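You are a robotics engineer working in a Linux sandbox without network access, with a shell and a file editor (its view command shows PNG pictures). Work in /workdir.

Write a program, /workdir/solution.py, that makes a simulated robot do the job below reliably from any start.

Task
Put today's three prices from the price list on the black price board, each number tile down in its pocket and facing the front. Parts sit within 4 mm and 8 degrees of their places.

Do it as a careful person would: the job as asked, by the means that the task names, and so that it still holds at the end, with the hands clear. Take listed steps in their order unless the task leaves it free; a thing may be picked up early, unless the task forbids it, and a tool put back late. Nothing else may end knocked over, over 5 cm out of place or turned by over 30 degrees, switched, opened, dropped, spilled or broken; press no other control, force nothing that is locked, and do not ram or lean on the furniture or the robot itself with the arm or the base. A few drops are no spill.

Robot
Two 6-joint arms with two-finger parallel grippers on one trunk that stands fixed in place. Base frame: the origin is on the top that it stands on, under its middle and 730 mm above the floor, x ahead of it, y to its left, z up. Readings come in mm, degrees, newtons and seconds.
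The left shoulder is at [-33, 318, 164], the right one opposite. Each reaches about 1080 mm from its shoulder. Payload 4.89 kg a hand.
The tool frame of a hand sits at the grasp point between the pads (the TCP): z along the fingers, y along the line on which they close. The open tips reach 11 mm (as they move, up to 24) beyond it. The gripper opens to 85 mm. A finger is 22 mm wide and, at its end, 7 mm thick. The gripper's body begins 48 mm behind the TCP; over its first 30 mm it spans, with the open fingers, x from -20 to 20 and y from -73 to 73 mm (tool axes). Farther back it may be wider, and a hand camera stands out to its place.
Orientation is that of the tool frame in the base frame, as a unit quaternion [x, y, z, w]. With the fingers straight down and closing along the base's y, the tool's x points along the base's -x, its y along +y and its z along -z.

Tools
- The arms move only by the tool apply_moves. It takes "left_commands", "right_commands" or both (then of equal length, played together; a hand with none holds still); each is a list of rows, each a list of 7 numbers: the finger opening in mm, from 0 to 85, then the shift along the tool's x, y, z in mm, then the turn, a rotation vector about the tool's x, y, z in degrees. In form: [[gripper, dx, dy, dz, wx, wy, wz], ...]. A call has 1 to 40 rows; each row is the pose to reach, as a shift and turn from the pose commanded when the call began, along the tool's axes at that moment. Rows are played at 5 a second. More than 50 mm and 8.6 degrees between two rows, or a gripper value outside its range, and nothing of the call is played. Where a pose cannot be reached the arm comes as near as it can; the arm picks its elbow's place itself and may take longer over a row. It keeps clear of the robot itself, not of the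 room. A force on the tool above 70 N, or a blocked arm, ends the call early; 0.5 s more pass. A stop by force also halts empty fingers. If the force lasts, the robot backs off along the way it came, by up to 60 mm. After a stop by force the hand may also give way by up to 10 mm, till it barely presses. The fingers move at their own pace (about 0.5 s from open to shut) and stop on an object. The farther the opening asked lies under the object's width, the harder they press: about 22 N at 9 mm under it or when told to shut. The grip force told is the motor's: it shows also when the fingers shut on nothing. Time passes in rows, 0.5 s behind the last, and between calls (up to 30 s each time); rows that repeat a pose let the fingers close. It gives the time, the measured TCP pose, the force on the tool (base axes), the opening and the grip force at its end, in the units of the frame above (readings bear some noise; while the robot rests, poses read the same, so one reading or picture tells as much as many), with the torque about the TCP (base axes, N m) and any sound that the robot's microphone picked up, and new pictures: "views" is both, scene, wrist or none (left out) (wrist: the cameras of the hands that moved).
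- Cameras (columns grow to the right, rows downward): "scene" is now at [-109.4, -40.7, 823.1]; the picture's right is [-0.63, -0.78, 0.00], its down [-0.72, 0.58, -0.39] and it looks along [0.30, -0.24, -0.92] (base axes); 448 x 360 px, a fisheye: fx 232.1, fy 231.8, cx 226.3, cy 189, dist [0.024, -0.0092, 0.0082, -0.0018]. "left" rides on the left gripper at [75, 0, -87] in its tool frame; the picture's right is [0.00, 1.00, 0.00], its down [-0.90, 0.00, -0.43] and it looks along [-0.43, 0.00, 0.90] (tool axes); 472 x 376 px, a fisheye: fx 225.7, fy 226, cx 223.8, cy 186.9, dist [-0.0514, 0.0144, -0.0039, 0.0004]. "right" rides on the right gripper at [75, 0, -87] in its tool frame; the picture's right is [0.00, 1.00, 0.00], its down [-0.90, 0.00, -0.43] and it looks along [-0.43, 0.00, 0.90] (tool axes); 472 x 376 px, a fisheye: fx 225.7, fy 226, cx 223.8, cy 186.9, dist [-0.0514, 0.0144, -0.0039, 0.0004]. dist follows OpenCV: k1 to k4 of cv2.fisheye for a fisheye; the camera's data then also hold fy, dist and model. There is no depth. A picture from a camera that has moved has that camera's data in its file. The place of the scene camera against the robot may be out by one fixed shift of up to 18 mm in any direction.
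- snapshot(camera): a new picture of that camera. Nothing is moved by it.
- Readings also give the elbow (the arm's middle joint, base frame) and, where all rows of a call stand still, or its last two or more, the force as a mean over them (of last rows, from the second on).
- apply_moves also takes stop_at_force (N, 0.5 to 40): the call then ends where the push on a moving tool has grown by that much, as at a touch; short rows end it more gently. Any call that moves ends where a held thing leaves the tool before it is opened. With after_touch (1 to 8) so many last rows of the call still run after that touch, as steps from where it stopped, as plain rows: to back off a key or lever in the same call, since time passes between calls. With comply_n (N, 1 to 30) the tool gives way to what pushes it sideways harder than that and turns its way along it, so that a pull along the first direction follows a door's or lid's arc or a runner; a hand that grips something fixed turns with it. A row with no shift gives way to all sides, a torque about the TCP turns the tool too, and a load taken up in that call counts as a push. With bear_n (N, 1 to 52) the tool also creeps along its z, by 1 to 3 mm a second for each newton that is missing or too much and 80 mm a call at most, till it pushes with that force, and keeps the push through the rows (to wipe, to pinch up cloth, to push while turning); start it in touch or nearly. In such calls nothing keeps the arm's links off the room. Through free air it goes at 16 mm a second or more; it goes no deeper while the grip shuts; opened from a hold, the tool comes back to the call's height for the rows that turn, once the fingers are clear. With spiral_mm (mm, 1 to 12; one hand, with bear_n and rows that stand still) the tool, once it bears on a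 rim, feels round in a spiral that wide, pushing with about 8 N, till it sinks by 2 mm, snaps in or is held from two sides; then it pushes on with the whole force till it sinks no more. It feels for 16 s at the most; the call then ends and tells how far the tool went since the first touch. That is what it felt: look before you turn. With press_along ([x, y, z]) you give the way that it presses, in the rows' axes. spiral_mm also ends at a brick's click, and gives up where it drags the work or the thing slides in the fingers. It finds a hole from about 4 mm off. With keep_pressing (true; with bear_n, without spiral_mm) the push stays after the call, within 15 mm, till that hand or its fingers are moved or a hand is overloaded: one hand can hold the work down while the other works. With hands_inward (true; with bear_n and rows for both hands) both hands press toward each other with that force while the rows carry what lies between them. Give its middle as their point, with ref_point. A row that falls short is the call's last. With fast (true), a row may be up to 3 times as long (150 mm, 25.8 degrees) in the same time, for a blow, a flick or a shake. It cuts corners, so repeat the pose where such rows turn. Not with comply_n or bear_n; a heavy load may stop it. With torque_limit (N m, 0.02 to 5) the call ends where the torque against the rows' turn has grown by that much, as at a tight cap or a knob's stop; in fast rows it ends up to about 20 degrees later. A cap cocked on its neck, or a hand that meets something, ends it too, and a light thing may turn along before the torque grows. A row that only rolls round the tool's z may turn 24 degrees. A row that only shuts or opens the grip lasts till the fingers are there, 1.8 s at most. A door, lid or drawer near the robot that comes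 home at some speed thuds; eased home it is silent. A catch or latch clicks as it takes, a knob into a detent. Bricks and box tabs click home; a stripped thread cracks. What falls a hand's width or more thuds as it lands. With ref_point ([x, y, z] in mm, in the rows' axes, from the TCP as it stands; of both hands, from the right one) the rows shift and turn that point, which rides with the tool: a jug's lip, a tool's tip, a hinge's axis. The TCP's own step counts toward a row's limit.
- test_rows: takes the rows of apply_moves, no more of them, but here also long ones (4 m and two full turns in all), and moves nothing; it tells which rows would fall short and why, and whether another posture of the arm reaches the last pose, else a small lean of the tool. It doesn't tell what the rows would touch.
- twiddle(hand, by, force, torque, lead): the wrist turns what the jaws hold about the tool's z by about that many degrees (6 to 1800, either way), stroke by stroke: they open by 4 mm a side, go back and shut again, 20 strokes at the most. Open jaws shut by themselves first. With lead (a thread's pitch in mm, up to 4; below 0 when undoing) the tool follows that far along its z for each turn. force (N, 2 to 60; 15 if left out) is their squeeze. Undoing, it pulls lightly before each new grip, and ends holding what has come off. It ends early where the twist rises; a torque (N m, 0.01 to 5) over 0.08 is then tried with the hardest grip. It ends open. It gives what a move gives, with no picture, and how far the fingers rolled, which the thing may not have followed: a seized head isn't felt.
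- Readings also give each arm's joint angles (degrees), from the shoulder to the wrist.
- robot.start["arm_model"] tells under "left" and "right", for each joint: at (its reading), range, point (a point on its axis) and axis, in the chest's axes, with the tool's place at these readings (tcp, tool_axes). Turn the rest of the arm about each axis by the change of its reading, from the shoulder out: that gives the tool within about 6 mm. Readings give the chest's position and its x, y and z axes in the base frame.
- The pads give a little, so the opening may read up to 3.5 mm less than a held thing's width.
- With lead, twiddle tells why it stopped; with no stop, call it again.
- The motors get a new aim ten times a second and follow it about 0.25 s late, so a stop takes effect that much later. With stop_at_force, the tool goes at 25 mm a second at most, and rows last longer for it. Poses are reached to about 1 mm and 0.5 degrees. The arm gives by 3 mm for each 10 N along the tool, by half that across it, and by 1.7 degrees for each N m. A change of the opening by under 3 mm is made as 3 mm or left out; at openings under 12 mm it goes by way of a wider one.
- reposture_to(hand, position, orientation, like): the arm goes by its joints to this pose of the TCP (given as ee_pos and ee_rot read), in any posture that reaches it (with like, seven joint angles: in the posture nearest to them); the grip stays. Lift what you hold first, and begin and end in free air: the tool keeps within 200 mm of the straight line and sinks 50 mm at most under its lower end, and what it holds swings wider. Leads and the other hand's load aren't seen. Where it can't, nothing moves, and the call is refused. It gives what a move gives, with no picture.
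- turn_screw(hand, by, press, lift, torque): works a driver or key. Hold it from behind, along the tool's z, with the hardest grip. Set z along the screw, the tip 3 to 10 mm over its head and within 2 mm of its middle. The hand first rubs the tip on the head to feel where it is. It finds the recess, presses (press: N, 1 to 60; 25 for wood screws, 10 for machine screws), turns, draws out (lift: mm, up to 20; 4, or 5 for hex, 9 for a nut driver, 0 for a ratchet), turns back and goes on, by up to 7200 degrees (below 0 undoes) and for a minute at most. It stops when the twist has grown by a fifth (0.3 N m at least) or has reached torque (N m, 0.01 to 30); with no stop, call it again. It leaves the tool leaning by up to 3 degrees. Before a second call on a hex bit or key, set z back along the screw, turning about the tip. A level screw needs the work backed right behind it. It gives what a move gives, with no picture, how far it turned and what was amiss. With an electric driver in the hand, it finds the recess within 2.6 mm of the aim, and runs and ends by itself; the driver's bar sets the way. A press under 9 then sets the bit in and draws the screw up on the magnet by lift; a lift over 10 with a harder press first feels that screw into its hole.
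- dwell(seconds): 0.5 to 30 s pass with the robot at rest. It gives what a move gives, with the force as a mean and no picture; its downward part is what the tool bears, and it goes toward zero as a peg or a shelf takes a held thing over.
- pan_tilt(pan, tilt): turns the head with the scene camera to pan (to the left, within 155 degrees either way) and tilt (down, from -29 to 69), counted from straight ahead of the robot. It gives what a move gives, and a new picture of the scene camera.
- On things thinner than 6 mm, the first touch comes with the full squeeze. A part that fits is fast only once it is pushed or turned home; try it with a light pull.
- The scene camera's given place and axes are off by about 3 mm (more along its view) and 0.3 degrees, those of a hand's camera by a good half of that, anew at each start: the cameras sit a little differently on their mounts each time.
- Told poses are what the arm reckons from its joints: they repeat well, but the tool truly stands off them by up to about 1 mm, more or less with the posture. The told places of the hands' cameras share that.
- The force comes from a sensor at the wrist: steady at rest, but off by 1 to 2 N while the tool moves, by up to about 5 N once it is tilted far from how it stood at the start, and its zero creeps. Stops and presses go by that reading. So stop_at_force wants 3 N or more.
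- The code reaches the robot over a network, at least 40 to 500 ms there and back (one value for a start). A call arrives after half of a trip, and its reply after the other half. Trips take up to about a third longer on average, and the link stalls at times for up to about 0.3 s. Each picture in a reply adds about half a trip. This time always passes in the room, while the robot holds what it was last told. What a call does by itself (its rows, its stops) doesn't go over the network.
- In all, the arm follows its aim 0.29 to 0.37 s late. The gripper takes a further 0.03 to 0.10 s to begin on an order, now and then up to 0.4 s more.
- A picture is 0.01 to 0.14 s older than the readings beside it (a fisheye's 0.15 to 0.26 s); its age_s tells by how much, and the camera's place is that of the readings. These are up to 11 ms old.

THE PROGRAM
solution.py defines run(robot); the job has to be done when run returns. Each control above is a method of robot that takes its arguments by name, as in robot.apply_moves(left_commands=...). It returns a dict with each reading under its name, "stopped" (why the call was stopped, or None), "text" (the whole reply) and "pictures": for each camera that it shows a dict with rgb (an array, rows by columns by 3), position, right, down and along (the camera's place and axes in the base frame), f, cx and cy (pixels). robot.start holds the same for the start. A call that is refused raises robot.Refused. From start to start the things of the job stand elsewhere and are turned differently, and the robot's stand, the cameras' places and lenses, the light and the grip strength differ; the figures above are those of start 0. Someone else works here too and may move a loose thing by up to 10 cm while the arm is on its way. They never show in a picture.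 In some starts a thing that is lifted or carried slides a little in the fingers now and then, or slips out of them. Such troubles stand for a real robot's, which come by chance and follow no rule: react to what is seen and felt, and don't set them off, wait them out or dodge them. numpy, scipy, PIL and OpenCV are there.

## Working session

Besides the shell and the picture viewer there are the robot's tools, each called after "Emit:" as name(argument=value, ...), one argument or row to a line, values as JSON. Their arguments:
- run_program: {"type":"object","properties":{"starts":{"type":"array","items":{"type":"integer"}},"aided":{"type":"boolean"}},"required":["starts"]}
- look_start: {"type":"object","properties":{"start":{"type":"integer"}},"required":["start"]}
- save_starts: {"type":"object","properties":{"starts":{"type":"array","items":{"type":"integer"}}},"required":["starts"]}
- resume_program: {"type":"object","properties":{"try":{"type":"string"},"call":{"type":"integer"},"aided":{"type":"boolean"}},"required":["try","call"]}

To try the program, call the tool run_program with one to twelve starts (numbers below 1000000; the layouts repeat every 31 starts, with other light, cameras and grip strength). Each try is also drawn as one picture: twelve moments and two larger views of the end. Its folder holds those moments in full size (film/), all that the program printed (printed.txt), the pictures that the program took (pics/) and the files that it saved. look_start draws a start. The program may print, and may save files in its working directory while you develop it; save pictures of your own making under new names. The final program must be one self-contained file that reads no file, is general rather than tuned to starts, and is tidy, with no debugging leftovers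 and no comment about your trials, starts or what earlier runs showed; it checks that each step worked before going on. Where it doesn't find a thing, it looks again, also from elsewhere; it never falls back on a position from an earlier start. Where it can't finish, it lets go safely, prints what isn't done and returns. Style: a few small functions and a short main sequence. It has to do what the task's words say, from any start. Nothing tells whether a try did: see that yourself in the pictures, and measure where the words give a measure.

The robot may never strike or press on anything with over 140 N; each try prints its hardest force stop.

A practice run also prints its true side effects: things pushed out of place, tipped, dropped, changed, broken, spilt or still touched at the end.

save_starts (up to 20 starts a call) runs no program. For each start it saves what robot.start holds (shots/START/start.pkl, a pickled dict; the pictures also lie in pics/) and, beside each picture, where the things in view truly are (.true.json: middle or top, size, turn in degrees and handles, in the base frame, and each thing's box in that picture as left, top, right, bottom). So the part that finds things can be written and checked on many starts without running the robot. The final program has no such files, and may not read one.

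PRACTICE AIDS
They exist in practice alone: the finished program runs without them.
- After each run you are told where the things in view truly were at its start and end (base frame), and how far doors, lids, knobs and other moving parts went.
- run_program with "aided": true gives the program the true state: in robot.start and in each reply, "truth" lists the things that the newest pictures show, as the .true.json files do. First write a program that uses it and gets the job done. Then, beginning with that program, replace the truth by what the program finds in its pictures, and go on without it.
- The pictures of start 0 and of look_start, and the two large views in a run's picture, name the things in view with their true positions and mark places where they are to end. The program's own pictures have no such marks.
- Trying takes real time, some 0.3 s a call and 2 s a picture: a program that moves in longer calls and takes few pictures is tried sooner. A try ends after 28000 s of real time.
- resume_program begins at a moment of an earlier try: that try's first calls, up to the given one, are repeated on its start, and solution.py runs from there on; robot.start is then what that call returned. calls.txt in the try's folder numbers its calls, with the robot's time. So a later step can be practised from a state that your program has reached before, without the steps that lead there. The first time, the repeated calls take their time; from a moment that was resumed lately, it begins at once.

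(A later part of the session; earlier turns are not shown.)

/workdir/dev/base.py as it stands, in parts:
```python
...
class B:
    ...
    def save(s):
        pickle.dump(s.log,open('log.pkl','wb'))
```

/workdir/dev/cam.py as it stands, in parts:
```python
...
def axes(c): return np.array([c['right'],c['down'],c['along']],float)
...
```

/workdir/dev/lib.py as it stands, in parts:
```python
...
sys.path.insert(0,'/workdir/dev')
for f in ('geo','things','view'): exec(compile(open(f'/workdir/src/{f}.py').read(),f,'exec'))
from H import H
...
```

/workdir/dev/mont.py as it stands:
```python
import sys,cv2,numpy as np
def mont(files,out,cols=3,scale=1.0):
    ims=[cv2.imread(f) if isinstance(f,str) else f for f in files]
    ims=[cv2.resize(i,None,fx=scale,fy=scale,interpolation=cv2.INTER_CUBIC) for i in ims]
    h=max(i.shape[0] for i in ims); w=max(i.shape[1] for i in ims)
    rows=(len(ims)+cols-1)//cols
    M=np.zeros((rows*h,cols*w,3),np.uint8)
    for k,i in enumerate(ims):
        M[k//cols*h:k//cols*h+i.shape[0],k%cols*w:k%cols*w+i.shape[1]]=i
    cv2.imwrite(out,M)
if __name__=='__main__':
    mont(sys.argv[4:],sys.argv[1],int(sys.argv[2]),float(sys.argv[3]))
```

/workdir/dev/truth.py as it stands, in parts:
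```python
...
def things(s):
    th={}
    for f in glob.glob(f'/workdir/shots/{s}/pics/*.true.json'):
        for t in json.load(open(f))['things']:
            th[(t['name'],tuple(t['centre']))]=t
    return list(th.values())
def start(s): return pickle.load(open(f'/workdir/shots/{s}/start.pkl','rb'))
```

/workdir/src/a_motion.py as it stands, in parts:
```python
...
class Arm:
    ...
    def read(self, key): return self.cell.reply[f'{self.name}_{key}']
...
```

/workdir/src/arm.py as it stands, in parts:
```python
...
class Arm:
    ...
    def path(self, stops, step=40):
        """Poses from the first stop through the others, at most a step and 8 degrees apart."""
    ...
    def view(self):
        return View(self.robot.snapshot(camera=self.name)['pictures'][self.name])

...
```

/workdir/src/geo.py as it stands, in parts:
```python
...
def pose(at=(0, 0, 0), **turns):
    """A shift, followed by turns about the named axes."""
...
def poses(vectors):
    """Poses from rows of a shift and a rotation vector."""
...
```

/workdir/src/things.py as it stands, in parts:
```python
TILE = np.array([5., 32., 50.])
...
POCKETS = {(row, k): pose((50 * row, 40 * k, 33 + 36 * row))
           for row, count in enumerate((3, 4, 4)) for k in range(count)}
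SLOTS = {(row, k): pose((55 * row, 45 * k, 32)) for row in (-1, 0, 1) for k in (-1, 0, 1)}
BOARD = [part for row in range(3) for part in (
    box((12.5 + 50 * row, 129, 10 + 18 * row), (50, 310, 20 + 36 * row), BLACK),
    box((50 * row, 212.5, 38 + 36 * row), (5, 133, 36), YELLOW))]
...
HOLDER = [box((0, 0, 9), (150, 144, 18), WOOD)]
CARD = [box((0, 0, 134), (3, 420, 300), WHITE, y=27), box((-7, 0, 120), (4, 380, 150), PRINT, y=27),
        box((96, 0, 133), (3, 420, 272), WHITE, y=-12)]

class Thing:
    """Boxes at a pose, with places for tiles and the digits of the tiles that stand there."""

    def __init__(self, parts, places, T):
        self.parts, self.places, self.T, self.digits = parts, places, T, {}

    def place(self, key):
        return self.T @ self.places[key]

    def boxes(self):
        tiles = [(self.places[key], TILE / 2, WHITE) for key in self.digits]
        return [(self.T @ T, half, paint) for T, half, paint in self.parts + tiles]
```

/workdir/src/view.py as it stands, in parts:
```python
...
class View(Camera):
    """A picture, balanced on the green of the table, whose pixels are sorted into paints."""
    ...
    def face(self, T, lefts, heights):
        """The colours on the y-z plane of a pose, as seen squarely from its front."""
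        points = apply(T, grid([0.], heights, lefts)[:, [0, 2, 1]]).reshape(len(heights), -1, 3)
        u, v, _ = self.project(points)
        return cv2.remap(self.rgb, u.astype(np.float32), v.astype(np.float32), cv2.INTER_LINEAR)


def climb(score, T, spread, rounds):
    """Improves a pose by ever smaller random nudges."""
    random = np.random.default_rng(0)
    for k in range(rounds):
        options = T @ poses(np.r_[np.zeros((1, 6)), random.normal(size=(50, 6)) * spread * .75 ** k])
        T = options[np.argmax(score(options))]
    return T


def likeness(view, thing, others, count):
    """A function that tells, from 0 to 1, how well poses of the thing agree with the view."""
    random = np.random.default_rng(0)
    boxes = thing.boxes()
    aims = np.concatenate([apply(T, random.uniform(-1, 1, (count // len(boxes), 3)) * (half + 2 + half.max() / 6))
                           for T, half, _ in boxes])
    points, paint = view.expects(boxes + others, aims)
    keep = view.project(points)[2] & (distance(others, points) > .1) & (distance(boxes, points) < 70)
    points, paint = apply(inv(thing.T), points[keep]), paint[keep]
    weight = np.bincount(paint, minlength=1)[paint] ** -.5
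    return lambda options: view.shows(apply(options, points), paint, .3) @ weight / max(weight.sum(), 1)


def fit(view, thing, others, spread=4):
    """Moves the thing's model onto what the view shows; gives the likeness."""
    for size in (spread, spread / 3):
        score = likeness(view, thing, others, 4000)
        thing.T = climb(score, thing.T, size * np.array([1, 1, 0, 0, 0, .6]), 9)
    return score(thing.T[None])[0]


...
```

View /workdir/view/m.png

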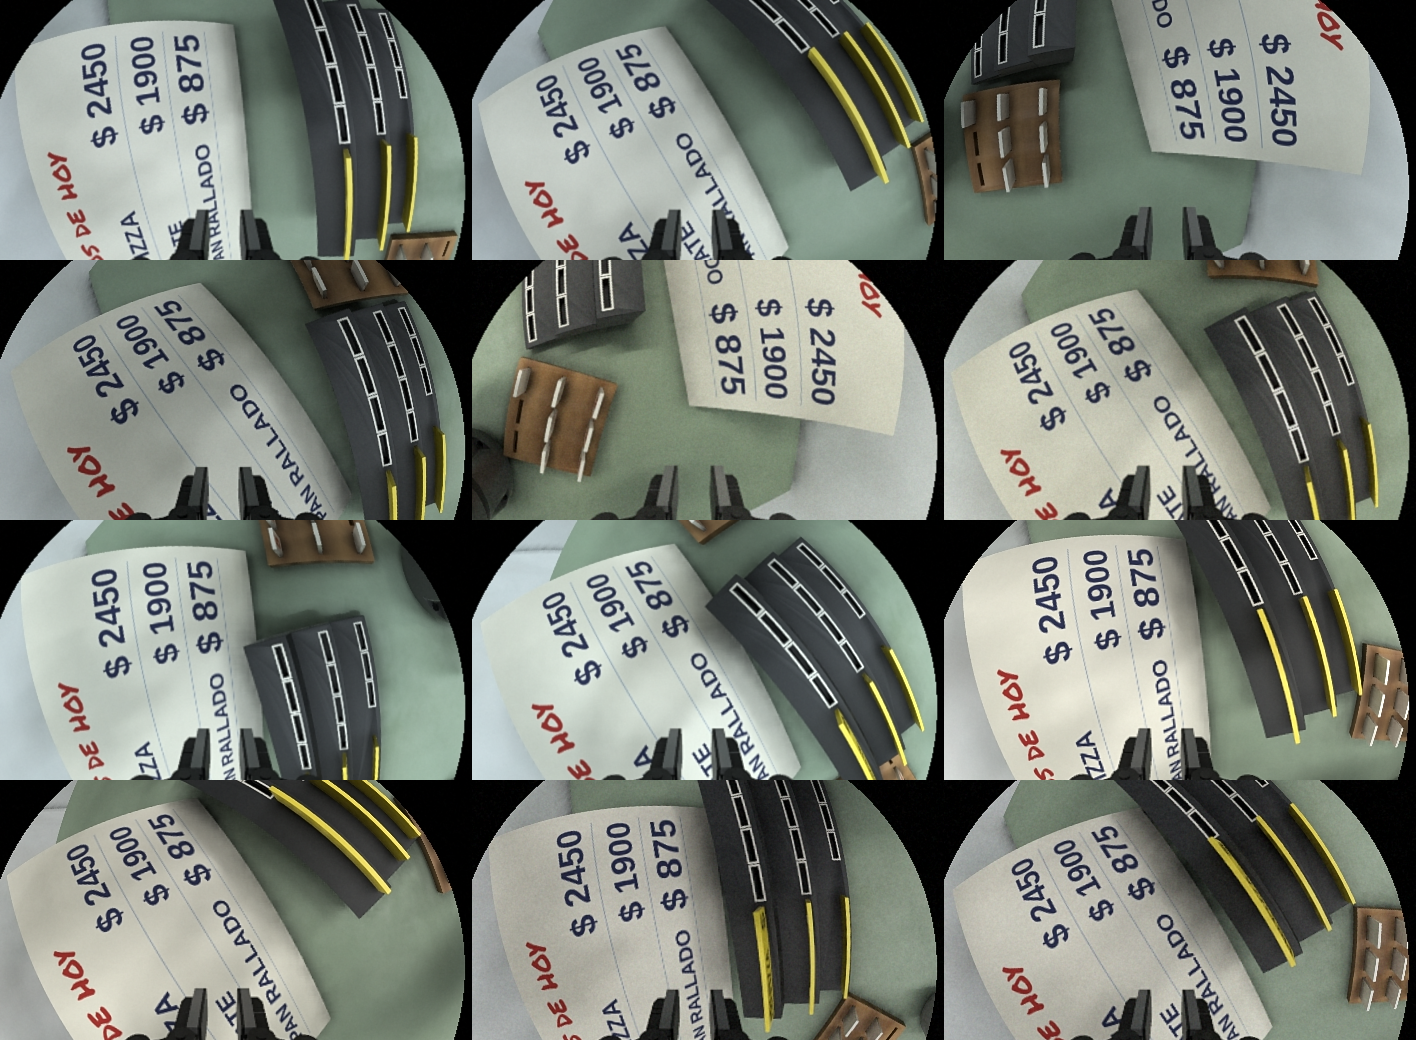

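```bash
cd /workdir && cat > dev/v2.py <<'E'
exec(open('/workdir/dev/lib.py').read())
ims=[];tiles=[]
def load(s):
    L=pickle.load(open(f'/workdir/runs/013_start{s}/log.pkl','rb'))
    for e in L:
        ths=[Thing(p,pl,T) for (p,pl),(T,d) in zip(((BOARD,POCKETS),(HOLDER,SLOTS),(HOLDER,SLOTS),(CARD,{})),e['things'])]
        for t,(T,d) in zip(ths,e['things']): t.digits=d
        yield e,ths
for s in (0,3,15,20,22,24,27,29):
    for e,ths in load(s):
        v=View(e['pic'])
        if e['tag']=='card':
            c=ths[3]; fit(v,c,[b for t in ths[:3] for b in t.boxes()],10)
            f=v.face(c.T@pose((0,0,134),y=27),np.arange(20,-240,-1.),np.arange(110,-150,-1.))
            ims.append(np.clip(f[...,::-1]*110,0,255).astype(np.uint8))
        if e['tag']=='holder':
            h=min(ths[1:3],key=lambda h:norm(h.T[:3,3]-v.eye)); sc=fit(v,h,[b for t in ths if t is not h for b in t.boxes()],10)
            if sc>.65:
                row=[np.clip(v.face(h.place(k)@pose((-2.5,0,0)),np.arange(22,-22,-1.),np.arange(32,-22,-1.))[...,::-1]*110,0,255).astype(np.uint8) for k in SLOTS]
                tiles.append(np.hstack(row))
mont(ims,'view/a.png',6,.9); mont(tiles,'view/b.png',3,1.2)
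E
python dev/v2.py
```

```text
(no output)
```

View /workdir/view/a.png

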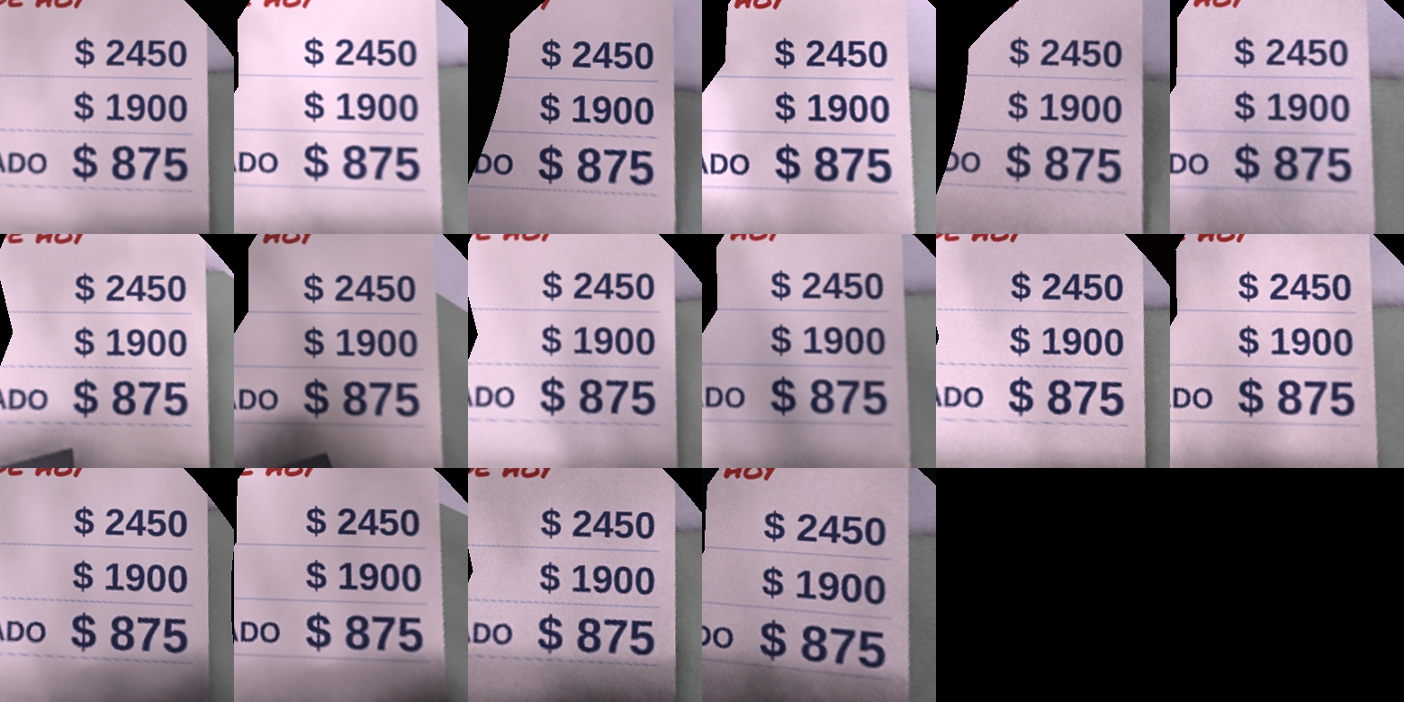

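View /workdir/view/b.png

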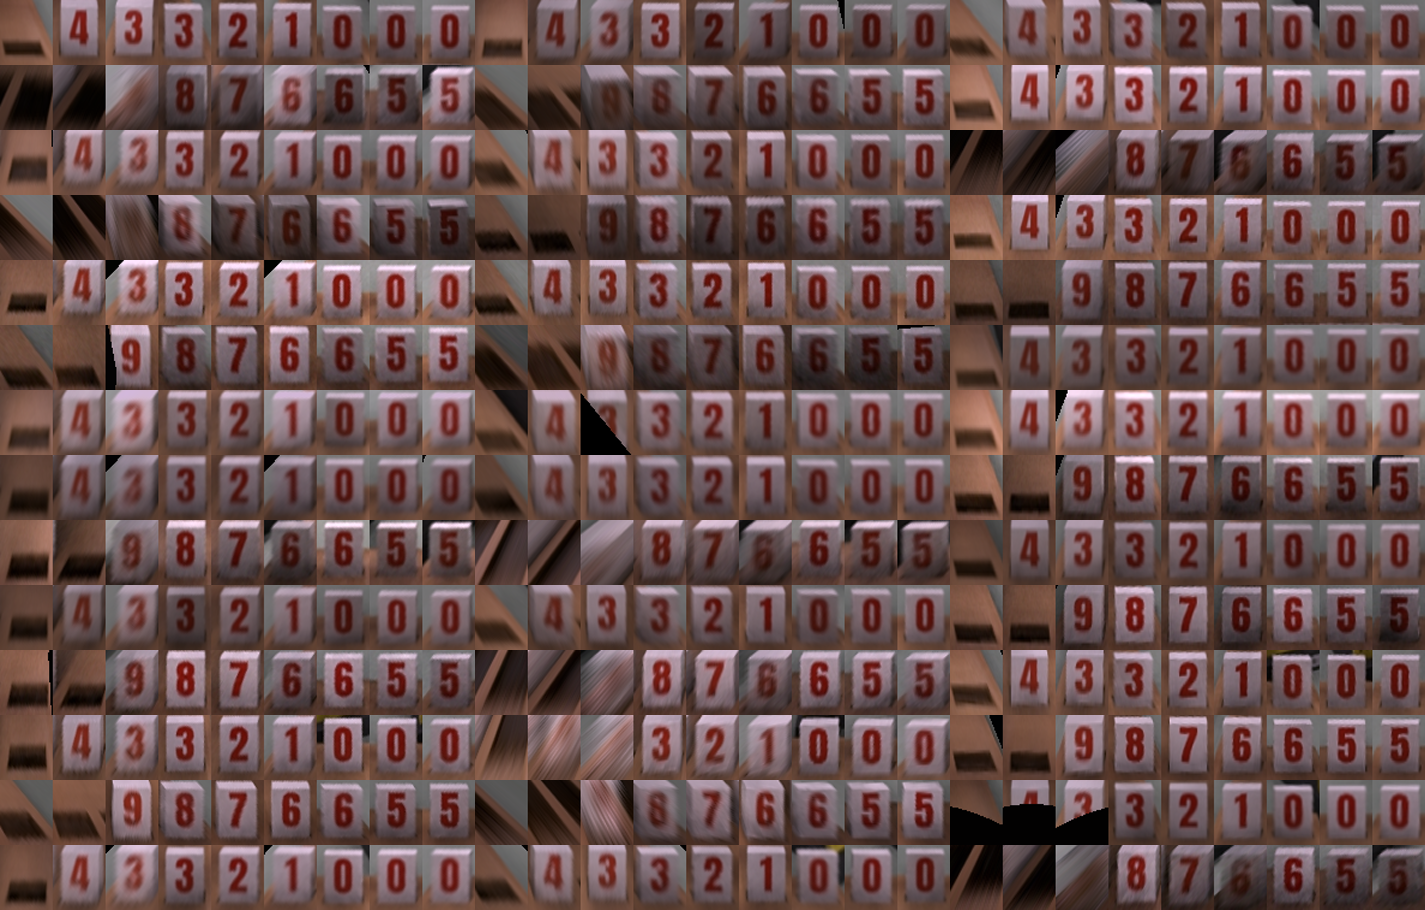

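```bash
cd /workdir && python - <<'E'
import re
s=open('src/view.py').read()
old=s[s.index('def climb('):s.index('def likeness(')]
new='''def climb(score, T, spread, rounds):
    """Improves a pose by ever smaller random nudges, each along a few of its axes."""
    random = np.random.default_rng(0)
    for k in range(rounds):
        nudges = random.normal(size=(50, 6)) * (random.random((50, 6)) < .6) * spread * .8 ** k
        options = T @ poses(np.r_[np.zeros((1, 6)), nudges])
        T = options[np.argmax(score(options))]
    return T


'''
s=s.replace(old,new)
s=s.replace("size * np.array([1, 1, 0, 0, 0, .6]), 9)","size * np.array([1, 1, 0, 0, 0, .6]), 11)").replace("for size in (spread, spread / 3):","for size in (spread, spread / 2, spread / 4):")
open('src/view.py','w').write(s)
E
cat >> dev/lib.py <<'E'
def load(path):
    for e in pickle.load(open(f'/workdir/runs/{path}/log.pkl','rb')):
        if 'pic' not in e: continue
        ths=[Thing(p,pl,T) for (p,pl),(T,d) in zip(((BOARD,POCKETS),(HOLDER,SLOTS),(HOLDER,SLOTS),(CARD,{})),e['things'])]
        for t,(T,d) in zip(ths,e['things']): t.digits=d
        yield e,ths
def rest(ths,t): return [b for o in ths if o is not t for b in o.boxes()]
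def hand(e): return View(e['pic'],np.array(e['pic']['position'])[2]<750)
E
cat > dev/v3.py <<'E'
exec(open('/workdir/dev/lib.py').read())
rng=np.random.default_rng(1); out=[]
for s in (0,20,27,29):
    for e,ths in load(f'013_start{s}'):
        v=View(e['pic'])
        t={'board':ths[0],'card':ths[3],'holder':min(ths[1:3],key=lambda h:norm(h.T[:3,3]-v.eye))}[e['tag']]
        t0=time.time(); fit(v,t,rest(ths,t),10); sc=fit(v,t,rest(ths,t),10); T=t.T; dt=(time.time()-t0)/2
        if sc<.5: continue
        errs=[]
        for k in range(5):
            a=rng.uniform(0,7); t.T=T@pose((20*np.cos(a),20*np.sin(a),0),z=rng.uniform(-3,3)); fit(v,t,rest(ths,t),10); errs.append(norm((t.T-T)[:3,3]))
        print(s,e['tag'],round(sc,2),np.round(errs,1),round(dt,2))
E
python dev/v3.py
```

```text
0 holder 0.88 [0.2 0.2 0.2 0.4 0.2] 0.48
0 holder 0.83 [0.1 0.4 0.1 0.  0.2] 0.42
0 holder 0.86 [0.1 0.2 0.  0.  0.2] 0.35
0 holder 0.73 [0.1 0.2 0.  0.  0.2] 0.42
0 holder 0.76 [0.3 0.2 0.2 0.3 0.2] 0.36
0 card 0.73 [0.9 1.4 2.9 2.7 0.2] 0.22
0 card 0.75 [ 0.2 21.8  2.   4.2  5.2] 0.22
0 board 0.84 [0.2 0.2 0.1 0.3 0.1] 0.31
0 board 0.85 [0.1 0.1 0.1 0.1 0.2] 0.33
20 holder 0.82 [ 0.1  0.3 44.6  0.1  0.1] 0.41
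20 holder 0.87 [0.2 0.2 0.4 0.1 0.5] 0.35
20 holder 0.88 [0.6 0.  0.4 0.1 0.1] 0.41
20 card 0.73 [15.5  0.6 14.9  6.3  0.6] 0.21
20 card 0.73 [ 1.5  1.5  3.8 19.6  4.3] 0.2
20 board 0.86 [0.1 0.  0.1 0.4 0.4] 0.31
20 board 0.87 [0.5 0.  0.1 0.1 0.1] 0.39
27 holder 0.88 [0.  0.3 0.  0.  0. ] 0.35
27 holder 0.88 [0.1 0.1 0.1 0.1 0.2] 0.45
27 holder 0.87 [0.3 0.2 0.4 0.1 0.2] 0.35
27 holder 0.84 [0.1 0.1 0.3 0.2 0.3] 0.42
27 holder 0.84 [0.1 0.  0.1 0.1 0.2] 0.35
27 holder 0.86 [0.2 0.1 0.2 0.1 0. ] 0.41
27 card 0.72 [0.6 0.8 0.7 0.2 0.6] 0.21
27 card 0.73 [ 1.3 26.7  0.7 27.3  1.7] 0.22
27 board 0.86 [0.1 0.1 0.  0.4 0. ] 0.31
27 board 0.86 [0.1 0.2 0.1 0.2 0.1] 0.3
29 holder 0.88 [0.4 0.3 0.3 0.2 0.4] 0.28
29 holder 0.89 [0.1 0.1 0.  0.1 0. ] 0.4
29 holder 0.89 [0.2 0.1 0.1 0.3 0.1] 0.34
29 holder 0.75 [0.3 0.2 0.1 0.  0.2] 0.33
29 holder 0.59 [0.5 0.2 1.2 0.2 0.1] 0.4
29 card 0.72 [ 8.  12.   7.8  1.1  1.1] 0.21
29 card 0.69 [0.9 1.3 1.2 8.4 1. ] 0.22
29 board 0.85 [0.3 0.  0.1 0.2 0.1] 0.3
29 board 0.87 [0.1 0.2 0.3 0.3 0.1] 0.37
```

```bash
cd /workdir && cat > dev/v4.py <<'E'
exec(open('/workdir/dev/lib.py').read())
LEFT={(1,1):'0',(1,0):'0',(1,-1):'0',(0,1):'1',(0,0):'2',(0,-1):'3',(-1,1):'3',(-1,0):'4'}
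RIGHT={(1,1):'5',(1,0):'5',(1,-1):'6',(0,1):'6',(0,0):'7',(0,-1):'8',(-1,1):'9'}
S=[];C=[]
for s in (0,3,15,20,22,24,27,29,11,19):
    for e,ths in load(f'013_start{s}'):
        v=View(e['pic'])
        if e['tag']=='card':
            c=ths[3]; fit(v,c,rest(ths,c),10); C.append((e['pic'],c.T))
        if e['tag']=='holder':
            h=min(ths[1:3],key=lambda h:norm(h.T[:3,3]-v.eye)); sc=fit(v,h,rest(ths,h),10)
            if sc>.55: S.append((e['pic'],h.T,LEFT if h.T[1,3]>-100 else RIGHT,sc))
pickle.dump((S,C),open('dev/digits.pkl','wb'))
acc={}
for pic,T,D,sc in S:
    v=View(pic)
    for k,d in D.items():
        P=T@SLOTS[k]@pose((-2.5,0,0)); to=v.eye-P[:3,3]; c=-P[:3,0]@to/norm(to)
        if c<.45 or sc<.7: continue
        f=v.face(P,np.arange(16,-16.01,-.25),np.arange(27,-14.01,-.25)); ink=1-f[...,1]/f[...,0]
        m=ink>.5
        if m.sum()<1500: continue
        ys,xs=np.nonzero(m); cy,cx=(np.percentile(ys,.5)+np.percentile(ys,99.5))/2,(np.percentile(xs,.5)+np.percentile(xs,99.5))/2
        acc.setdefault(d,[]).append((cv2.getRectSubPix(ink,(96,144),(cx,cy)),16-cx/4,27-cy/4))
ims=[]
for d in sorted(acc):
    a=np.mean([x[0] for x in acc[d]],0); ys,xs=np.nonzero(a>.48)
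    print(d,len(acc[d]),'centre',np.mean([x[1:] for x in acc[d]],0).round(1),np.std([x[1:] for x in acc[d]],0).round(1),'size',np.ptp(xs)/4,np.ptp(ys)/4,a.max().round(2),a.min().round(2))
    ims.append(a)
np.save('dev/glyphs.npy',ims)
cv2.imwrite('view/a.png',255-np.clip(np.hstack(ims)*300,0,255))
E
python dev/v4.py
```

```text
0 90 centre [0.1 6.7] [0.5 0.7] size 13.75 27.75 0.8 0.12
1 27 centre [-0.6  7.6] [0.6 0.5] size 8.25 27.25 0.8 0.11
2 28 centre [-0.3  7.4] [0.4 0.5] size 14.25 27.75 0.81 0.12
3 29 centre [0.4 7.5] [0.7 0.6] size 13.5 27.25 0.78 0.11
4 2 centre [0.4 9.6] [0.1 0.2] size 14.25 26.75 0.77 0.11
5 36 centre [0.  7.2] [0.6 1.4] size 14.5 28.5 0.79 0.12
6 27 centre [0.1 7.6] [0.5 0.8] size 14.25 28.25 0.82 0.12
7 9 centre [-0.   8.1] [0.3 0.4] size 13.75 28.5 0.84 0.12
8 9 centre [0.3 8.1] [0.5 0.4] size 14.25 28.25 0.83 0.12[ WARN:0@24.885] global loadsave.cpp:1063 imwrite_ Unsupported depth image for selected encoder is fallbacked to CV_8U.
```

View /workdir/view/a.png

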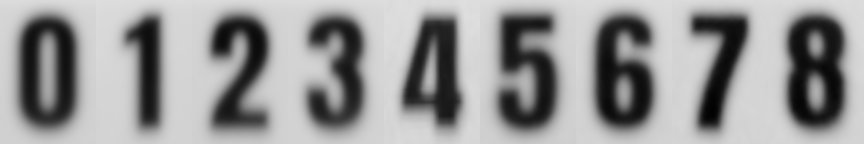

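```bash
cd /workdir && cat > dev/v5.py <<'E'
import numpy as np,cv2
G=list(np.load('dev/glyphs.npy')); G.append(G[6][::-1,::-1])
rows=['']*14
for g in G:
    a=cv2.resize(g[16:128,16:80].astype(np.float32),(8,14),interpolation=cv2.INTER_AREA)
    for r in range(14): rows[r]+=''.join('.' if x<.40 else '+' if x<.58 else '#' for x in a[r])+' '
print('\n'.join(r.rstrip() for r in rows))
E
python dev/v5.py
```

```text
..+##+.. ...+#+.. .+###+.. ..+##+.. ...++++. .######. ..+###+. +######+ .+####+. .+####+.
.######. ..+###.. .######. .######. ..+####. +######. .######. +######+ .######. .######.
+##++##+ ..####.. +##++##+ +##++##. ..+####. +##+++.. +##++##+ .+++###+ +##++##+ +##++##+
+##++##+ ..+###.. +##..##+ .++.+##+ ..#####. +##+.... +##..++. ....###. +##++##+ +##++##+
+##..##+ ...+##.. +##..##+ ....+##. ..#++##. +#####+. +##..... ....##+. +##++##+ +##..##+
+##..##+ ...+##.. ....+##+ ...+###. .+#++##. +######. +##+++.. ...+##+. .######. +##++##+
+##..##+ ...+##.. ....###. ...+###. .##.+##. .##++##+ +######. ...###.. .######. +######+
+##..##+ ...+##.. ...+##+. ....###. .##.+##. .+..+##+ +######+ ..+##+.. +##+###+ .######+
+##..##+ ...+##.. ...##+.. ....+##+ +##.+##. .....##+ +##++##+ ..###... +##++##+ ..+++##+
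+##..##+ ...+##.. ..###... +++..##+ +##+###+ +#+..##+ +##..##+ ..###... +##..##+ .....##+
+##++##+ ...+##.. .+##+... +##..##+ +######+ +##.+##+ +##++##+ .+##+... +##+.##+ .++..##+
+##++##+ ...+##.. .###+... +##++##. .+++###+ +##++##+ +##++##+ .+##+... +###+##+ +##++##+
.######. ...+##.. +#####+. .#####+. ....+##. +######. .######. .###+... .######. .######.
..+##+.. ...+#+.. +###+++. .+++++.. .....++. .+####+. .+####+. .+##.... ..####+. .+###+..
```

```bash
cd /workdir && cat > src/read.py <<'E'


FONT = """
..+##+.. ...+#+.. .+####+. .+####+. ...+##+. .######. .+####+. +######+ .+####+. .+####+.
.######. ..+###.. .######. .######. ..+####. +######. .######. +######+ .######. .######.
+##++##+ ..####.. +##++##+ +##++##. ..+####. +##+++.. +##++##+ .+++###+ +##++##+ +##++##+
+##++##+ ..+###.. +##..##+ .++.+##+ ..#####. +##..... +##..++. ....###. +##++##+ +##++##+
+##..##+ ...+##.. +##..##+ ....+##. ..#++##. +#####+. +##..... ....##+. +##++##+ +##..##+
+##..##+ ...+##.. ....+##+ ...+###. .+#++##. +######. +##+++.. ...+##+. .######. +##++##+
+##..##+ ...+##.. ....###. ...+###. .##.+##. .##++##+ +######. ...###.. .######. +######+
+##..##+ ...+##.. ...+##+. ....###. .##.+##. .+..+##+ +######+ ..+##+.. +##++##+ .######+
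+##..##+ ...+##.. ...##+.. ....+##+ +##.+##. .....##+ +##++##+ ..###... +##++##+ ..+++##+
+##..##+ ...+##.. ..###... +++..##+ +##+###+ +#+..##+ +##..##+ ..###... +##..##+ .....##+
+##++##+ ...+##.. .+##+... +##..##+ +######+ +##.+##+ +##++##+ .+##+... +##..##+ .++..##+
+##++##+ ...+##.. .###+... +##++##. .+++###+ +##++##+ +##++##+ .+##+... +##++##+ +##++##+
.######. ...+##.. +######. .######. ....+##. +######. .######. .###+... .######. .######.
..+##+.. ...+#+.. +######. .+####+. ....+#+. .+####+. .+####+. .+##.... .+####+. .+####+.
"""
GLYPHS = [cv2.GaussianBlur(np.pad(np.kron(glyph[:, :8], np.ones((2, 2))), 3), (0, 0), 1).astype(np.float32)
          for glyph in np.hsplit(np.array([['.+#'.find(c) for c in line + ' '] for line in FONT.split('\n')[1:-1]]), 10)]


def matches(ink):
    """How well each digit, 28 pixels high, fits somewhere in a picture of ink."""
    return np.array([cv2.matchTemplate(ink, glyph, cv2.TM_CCOEFF_NORMED).max() for glyph in GLYPHS])


def tile_matches(view, T):
    """How well each digit fits the front of a tile at that pose; zeros if the view does not show it."""
    front = T @ pose((-TILE[0] / 2, 0, 7.5))
    to_eye = view.eye - front[:3, 3]
    if -front[:3, 0] @ to_eye < .22 * norm(to_eye):
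        return np.zeros(10)
    face = view.face(front, np.arange(15, -16, -1.), np.arange(21, -22, -1.))
    return matches(1 - face[..., 1] / face[..., 0])


def sure_digit(scores):
    second, best = np.sort(scores)[-2:]
    return int(np.argmax(scores)) if best > .8 and best > second + .015 else None


def read_prices(view, card):
    """The digit for each pocket, or None unless each line has a digit for each pocket of its row."""
    red = view.face(card.T @ PRICES, np.arange(95, -95, -1.), np.arange(100, -100, -1.))[..., 0]
    ink = 1 - red / cv2.morphologyEx(red, cv2.MORPH_CLOSE, np.ones((15, 15)))
    blots = cv2.connectedComponentsWithStats((ink > .5).astype(np.uint8))[2][1:, :4]
    lines = {}
    for x, y, w, h in sorted(blots.tolist(), reverse=True):
        if 24 < h < 50 and w < h:
            line = next((middle for middle in lines if abs(middle - y - h / 2) < 20), y + h / 2)
            cut = cv2.getRectSubPix(ink, (round(1.15 * h), round(1.35 * h)), (x + w / 2 - .5, y + h / 2 - .5))
            lines.setdefault(line, []).append((x, w, h, matches(cv2.resize(cut, (25, 38)))))
    return lines
E
python - <<'E'
s=open('/workdir/src/things.py').read()
if 'PRICES' not in s:
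    s=s.replace("\n\n\nclass Thing","\nPRICES = pose((0, -125, 134), y=27) @ pose((0, 0, -10))\n\n\nclass Thing")
    open('/workdir/src/things.py','w').write(s)
s=open('/workdir/dev/lib.py').read().replace("('geo','things','view')","('geo','things','view','read')"); open('/workdir/dev/lib.py','w').write(s)
E
cat > dev/v6.py <<'E'
exec(open('/workdir/dev/lib.py').read())
S,C=pickle.load(open('dev/digits.pkl','rb'))
R=[];E=[]
for pic,T,D,sc in S:
    v=View(pic)
    for k in SLOTS:
        P=T@SLOTS[k]; to=v.eye-P[:3,3]; c=-P[:3,0]@to/norm(to); m=tile_matches(v,P)
        if k in D:
            d=int(D[k]); R.append((c,m[d],m[d]-np.delete(m,d).max(),d,np.argmax(m)))
            E.append(('flip',tile_matches(v,P@pose(x=180))[d]))
        else: E.append(('empty',m.max()))
R=np.array(R)
for lo,hi in ((.22,.3),(.3,.4),(.4,.5),(.5,.6),(.6,1)):
    r=R[(R[:,0]>lo)&(R[:,0]<=hi)]
    print(lo,len(r),'score',np.percentile(r[:,1],[0,10,50]).round(2),'margin',np.percentile(r[:,2],[0,5,10,50]).round(3))
print('wrong',R[R[:,2]<0].round(2).tolist())
for t in ('flip','empty'): print(t,np.percentile([e[1] for e in E if e[0]==t],[50,90,100]).round(2))
for pic,T in C[::2]:
    L=read_prices(View(pic),Thing(CARD,{},T))
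    for y in sorted(L): print(y,[(x,w,h,int(np.argmax(m)),round(float(m.max()),2),round(float(np.diff(np.sort(m))[-1]),2)) for x,w,h,m in L[y]])
E
python dev/v6.py
```

```text
0.22 25 score [0.7  0.82 0.89] margin [-0.015 -0.006  0.002  0.058]
0.3 57 score [0.67 0.91 0.96] margin [-0.065  0.001  0.028  0.11 ]
0.4 40 score [0.56 0.92 0.96] margin [-0.101  0.031  0.033  0.102]
0.5 90 score [0.94 0.96 0.97] margin [0.029 0.045 0.048 0.127]
0.6 148 score [0.23 0.96 0.97] margin [-0.139  0.036  0.041  0.053]
wrong [[0.35, 0.87, -0.01, 8.0, 6.0], [0.28, 0.87, -0.01, 8.0, 6.0], [0.35, 0.87, -0.01, 8.0, 6.0], [0.36, 0.67, -0.07, 3.0, 1.0], [0.26, 0.88, -0.0, 9.0, 8.0], [0.27, 0.87, -0.01, 8.0, 6.0], [0.5, 0.56, -0.1, 6.0, 4.0], [0.62, 0.23, -0.14, 5.0, 7.0]]
flip [0.39 0.6  0.64]
empty [0.14 0.29 0.34]
39.5 [(138, 19, 29, 0, 0.85, 0.1), (115, 19, 28, 5, 0.82, 0.09), (91, 21, 28, 4, 0.87, 0.25), (69, 19, 28, 2, 0.88, 0.17), (34, 20, 31, 6, 0.79, 0.01)]
100.5 [(138, 19, 29, 0, 0.87, 0.1), (114, 20, 30, 0, 0.79, 0.12), (91, 20, 29, 9, 0.85, 0.09), (69, 19, 28, 1, 0.81, 0.1), (33, 21, 32, 6, 0.79, 0.01)]
162.5 [(133, 25, 37, 5, 0.87, 0.06), (104, 24, 36, 7, 0.87, 0.19), (75, 25, 37, 8, 0.87, 0.05), (32, 25, 40, 6, 0.77, 0.01)]
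41.5 [(134, 20, 29, 0, 0.88, 0.11), (112, 19, 28, 5, 0.81, 0.09), (88, 22, 28, 4, 0.86, 0.25), (66, 19, 29, 2, 0.86, 0.15), (31, 21, 33, 6, 0.72, 0.01)]
102.0 [(135, 20, 30, 0, 0.87, 0.09), (112, 19, 30, 0, 0.79, 0.11), (89, 19, 30, 9, 0.83, 0.08), (66, 19, 29, 1, 0.8, 0.07), (30, 21, 34, 6, 0.72, 0.01)]
164.5 [(131, 24, 37, 5, 0.85, 0.06), (101, 25, 37, 7, 0.78, 0.18), (72, 25, 38, 8, 0.86, 0.04), (29, 26, 42, 6, 0.73, 0.01)]
40.5 [(137, 19, 29, 0, 0.85, 0.1), (113, 20, 29, 5, 0.82, 0.07), (89, 22, 28, 4, 0.85, 0.23), (67, 19, 29, 2, 0.87, 0.16), (32, 21, 32, 6, 0.76, 0.02)]
101.5 [(136, 20, 29, 0, 0.85, 0.1), (113, 19, 29, 0, 0.81, 0.11), (89, 20, 29, 9, 0.85, 0.07), (67, 19, 28, 1, 0.82, 0.13), (31, 20, 32, 6, 0.8, 0.02)]
164.0 [(131, 24, 38, 5, 0.87, 0.06), (102, 23, 37, 7, 0.81, 0.18), (72, 24, 37, 8, 0.86, 0.04), (29, 25, 41, 6, 0.75, 0.02)]
41.0 [(137, 19, 28, 0, 0.85, 0.11), (115, 19, 29, 5, 0.82, 0.08), (91, 21, 28, 4, 0.86, 0.26), (69, 19, 28, 2, 0.88, 0.18), (35, 20, 32, 6, 0.77, 0.0)]
101.5 [(138, 19, 29, 0, 0.86, 0.1), (115, 19, 29, 0, 0.8, 0.11), (92, 19, 29, 9, 0.85, 0.08), (70, 18, 29, 1, 0.82, 0.14), (34, 20, 32, 6, 0.8, 0.01)]
163.5 [(134, 24, 37, 5, 0.87, 0.06), (105, 23, 37, 7, 0.78, 0.19), (76, 24, 37, 8, 0.87, 0.05), (33, 25, 40, 6, 0.78, 0.02)]
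39.0 [(137, 19, 28, 0, 0.85, 0.1), (114, 19, 29, 5, 0.81, 0.07), (90, 22, 28, 4, 0.87, 0.24), (68, 19, 28, 2, 0.87, 0.17), (33, 21, 32, 6, 0.77, 0.02)]
100.5 [(137, 20, 29, 0, 0.86, 0.1), (114, 19, 29, 0, 0.8, 0.11), (91, 19, 30, 9, 0.85, 0.08), (68, 19, 29, 1, 0.82, 0.1), (32, 21, 32, 6, 0.79, 0.02)]
163.5 [(133, 24, 37, 5, 0.87, 0.07), (104, 23, 36, 7, 0.87, 0.19), (74, 25, 37, 8, 0.85, 0.05), (31, 26, 41, 6, 0.76, 0.01)]
39.5 [(138, 19, 29, 0, 0.86, 0.1), (114, 20, 29, 5, 0.81, 0.08), (91, 22, 28, 4, 0.87, 0.25), (69, 19, 29, 2, 0.88, 0.17), (34, 21, 33, 6, 0.73, 0.01)]
100.5 [(138, 20, 29, 0, 0.84, 0.09), (114, 20, 30, 0, 0.79, 0.11), (91, 20, 29, 9, 0.84, 0.09), (69, 19, 29, 1, 0.8, 0.12), (33, 21, 33, 6, 0.75, 0.01)]
163.5 [(133, 25, 37, 5, 0.87, 0.07), (104, 24, 36, 7, 0.87, 0.19), (75, 25, 37, 8, 0.87, 0.05), (31, 26, 42, 6, 0.73, 0.01)]
40.5 [(137, 19, 29, 0, 0.85, 0.1), (113, 20, 29, 5, 0.8, 0.08), (90, 21, 28, 4, 0.86, 0.25), (67, 20, 29, 2, 0.88, 0.18), (33, 20, 33, 6, 0.72, 0.01)]
102.0 [(137, 20, 30, 0, 0.86, 0.09), (113, 20, 29, 0, 0.81, 0.11), (90, 20, 30, 9, 0.83, 0.08), (68, 19, 29, 1, 0.8, 0.11), (32, 21, 34, 6, 0.72, 0.0)]
165.0 [(132, 25, 38, 5, 0.87, 0.06), (103, 24, 37, 7, 0.81, 0.19), (74, 25, 38, 8, 0.87, 0.05), (30, 26, 41, 6, 0.76, 0.02)]
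44.5 [(137, 20, 29, 0, 0.86, 0.1), (113, 21, 30, 5, 0.81, 0.07), (89, 22, 29, 4, 0.85, 0.24), (67, 19, 29, 2, 0.86, 0.17), (31, 22, 33, 6, 0.73, 0.01)]
107.0 [(136, 21, 30, 0, 0.87, 0.1), (113, 19, 30, 0, 0.79, 0.11), (89, 20, 30, 9, 0.84, 0.09), (66, 20, 30, 1, 0.82, 0.13), (30, 21, 34, 6, 0.73, 0.01)]
170.0 [(130, 26, 38, 5, 0.87, 0.07), (101, 25, 37, 7, 0.82, 0.18), (71, 25, 38, 8, 0.87, 0.05), (28, 26, 43, 8, 0.72, 0.0)]
```

```bash
cd /workdir && ls runs/013_start20/pics | head -5; python - <<'E'
import sys; sys.path.insert(0,'dev')
import glob,cv2,numpy as np,truth
from mont import mont
mont([sorted(glob.glob(f'runs/013_start{s}/pics/*scene.png'))[-1] for s in (20,29,11)],'view/a.png',3,1.1)
for s in range(31):
    st=truth.start(s); print(s,st['left_ee_pos'],st['right_ee_pos'],np.round(st['arm_model']['left']['point'][0]),np.round(st['arm_model']['right']['point'][0]),st['chest position']) if s%3==0 or s in(20,29) else 0
print(st['arm_model']['right'])
E
```

```text
000_left.json
000_left.png
000_right.json
000_right.png
000_scene.json
0 [384.2, -59.6, 324.5] [175.3, -796.9, 400.0] [ 60. 420.   0.] [  60. -420.    0.] [0.0, 0.1, 164.0]
3 [388.4, -15.2, 357.8] [206.0, -924.9, 358.5] [ 60. 420.   0.] [  60. -420.    0.] [0.1, 0.1, 163.9]
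6 [384.7, -52.6, 340.9] [206.6, -920.7, 318.3] [ 60. 420.   0.] [  60. -420.    0.] [0.2, 0.1, 163.9]
9 [552.7, 95.8, 299.7] [560.8, -491.3, 355.8] [ 60. 420.   0.] [  60. -420.    0.] [0.1, 0.0, 164.0]
12 [381.6, -73.6, 398.5] [175.2, -815.9, 393.5] [ 60. 420.   0.] [  60. -420.    0.] [-0.0, -0.0, 164.2]
15 [388.6, 2.8, 375.8] [551.3, -395.2, 363.5] [ 60. 420.   0.] [  60. -420.    0.] [-0.1, 0.1, 164.1]
18 [471.6, -55.6, 387.1] [160.0, -784.4, 303.9] [ 60. 420.   0.] [  60. -420.    0.] [-0.1, -0.1, 164.1]
20 [474.0, -19.5, 298.6] [208.1, -915.0, 302.9] [ 60. 420.   0.] [  60. -420.    0.] [-0.1, 0.2, 164.2]
21 [561.0, -20.2, 319.1] [282.9, -888.9, 357.7] [ 60. 420.   0.] [  60. -420.    0.] [0.1, -0.0, 164.0]
24 [560.7, -16.8, 333.4] [207.6, -917.5, 341.9] [ 60. 420.   0.] [  60. -420.    0.] [-0.0, -0.1, 164.1]
27 [548.5, 119.8, 348.2] [564.0, -325.3, 310.1] [ 60. 420.   0.] [  60. -420.    0.] [-0.1, -0.1, 164.2]
29 [386.8, -36.9, 369.6] [208.0, -914.7, 330.8] [ 60. 420.   0.] [  60. -420.    0.] [-0.1, -0.2, 163.9]
30 [560.9, -6.5, 301.0] [207.7, -914.9, 327.6] [ 60. 420.   0.] [  60. -420.    0.] [0.2, 0.1, 163.9]
{'at': [-88.42, 1.0, 0.0, 91.85, 92.81, 90.01, -88.38], 'range': [[-170.0, 170.0], [-95.0, 112.0], [0.0, 0.0], [2.0, 164.0], [-66.0, 273.0], [-170.0, 170.0], [-175.0, 175.0]], 'point': [[60.0, -420.0, 0.0], [197.9, -416.2, 0.0], [197.9, -416.2, 0.0], [67.2, -427.2, 425.0], [78.0, -818.5, 405.5], [205.0, -815.0, 405.5], [207.7, -915.0, 305.5]], 'axis': [[0.0, 0.0, 1.0], [0.9996, 0.0276, 0.0], [0.0, 0.0, 0.0], [0.9996, 0.0276, 0.0], [-0.9996, -0.0276, 0.0], [-0.0276, 0.9996, 0.0005], [-0.0001, 0.0005, -1.0]], 'slides': [False, False, False, False, False, False, False], 'tcp': [207.7, -914.9, 163.4], 'tool_axes': [[-1.0, 0.0006, 0.0001], [0.0006, 1.0, 0.0005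], [-0.0001, 0.0005, -1.0]]}
```

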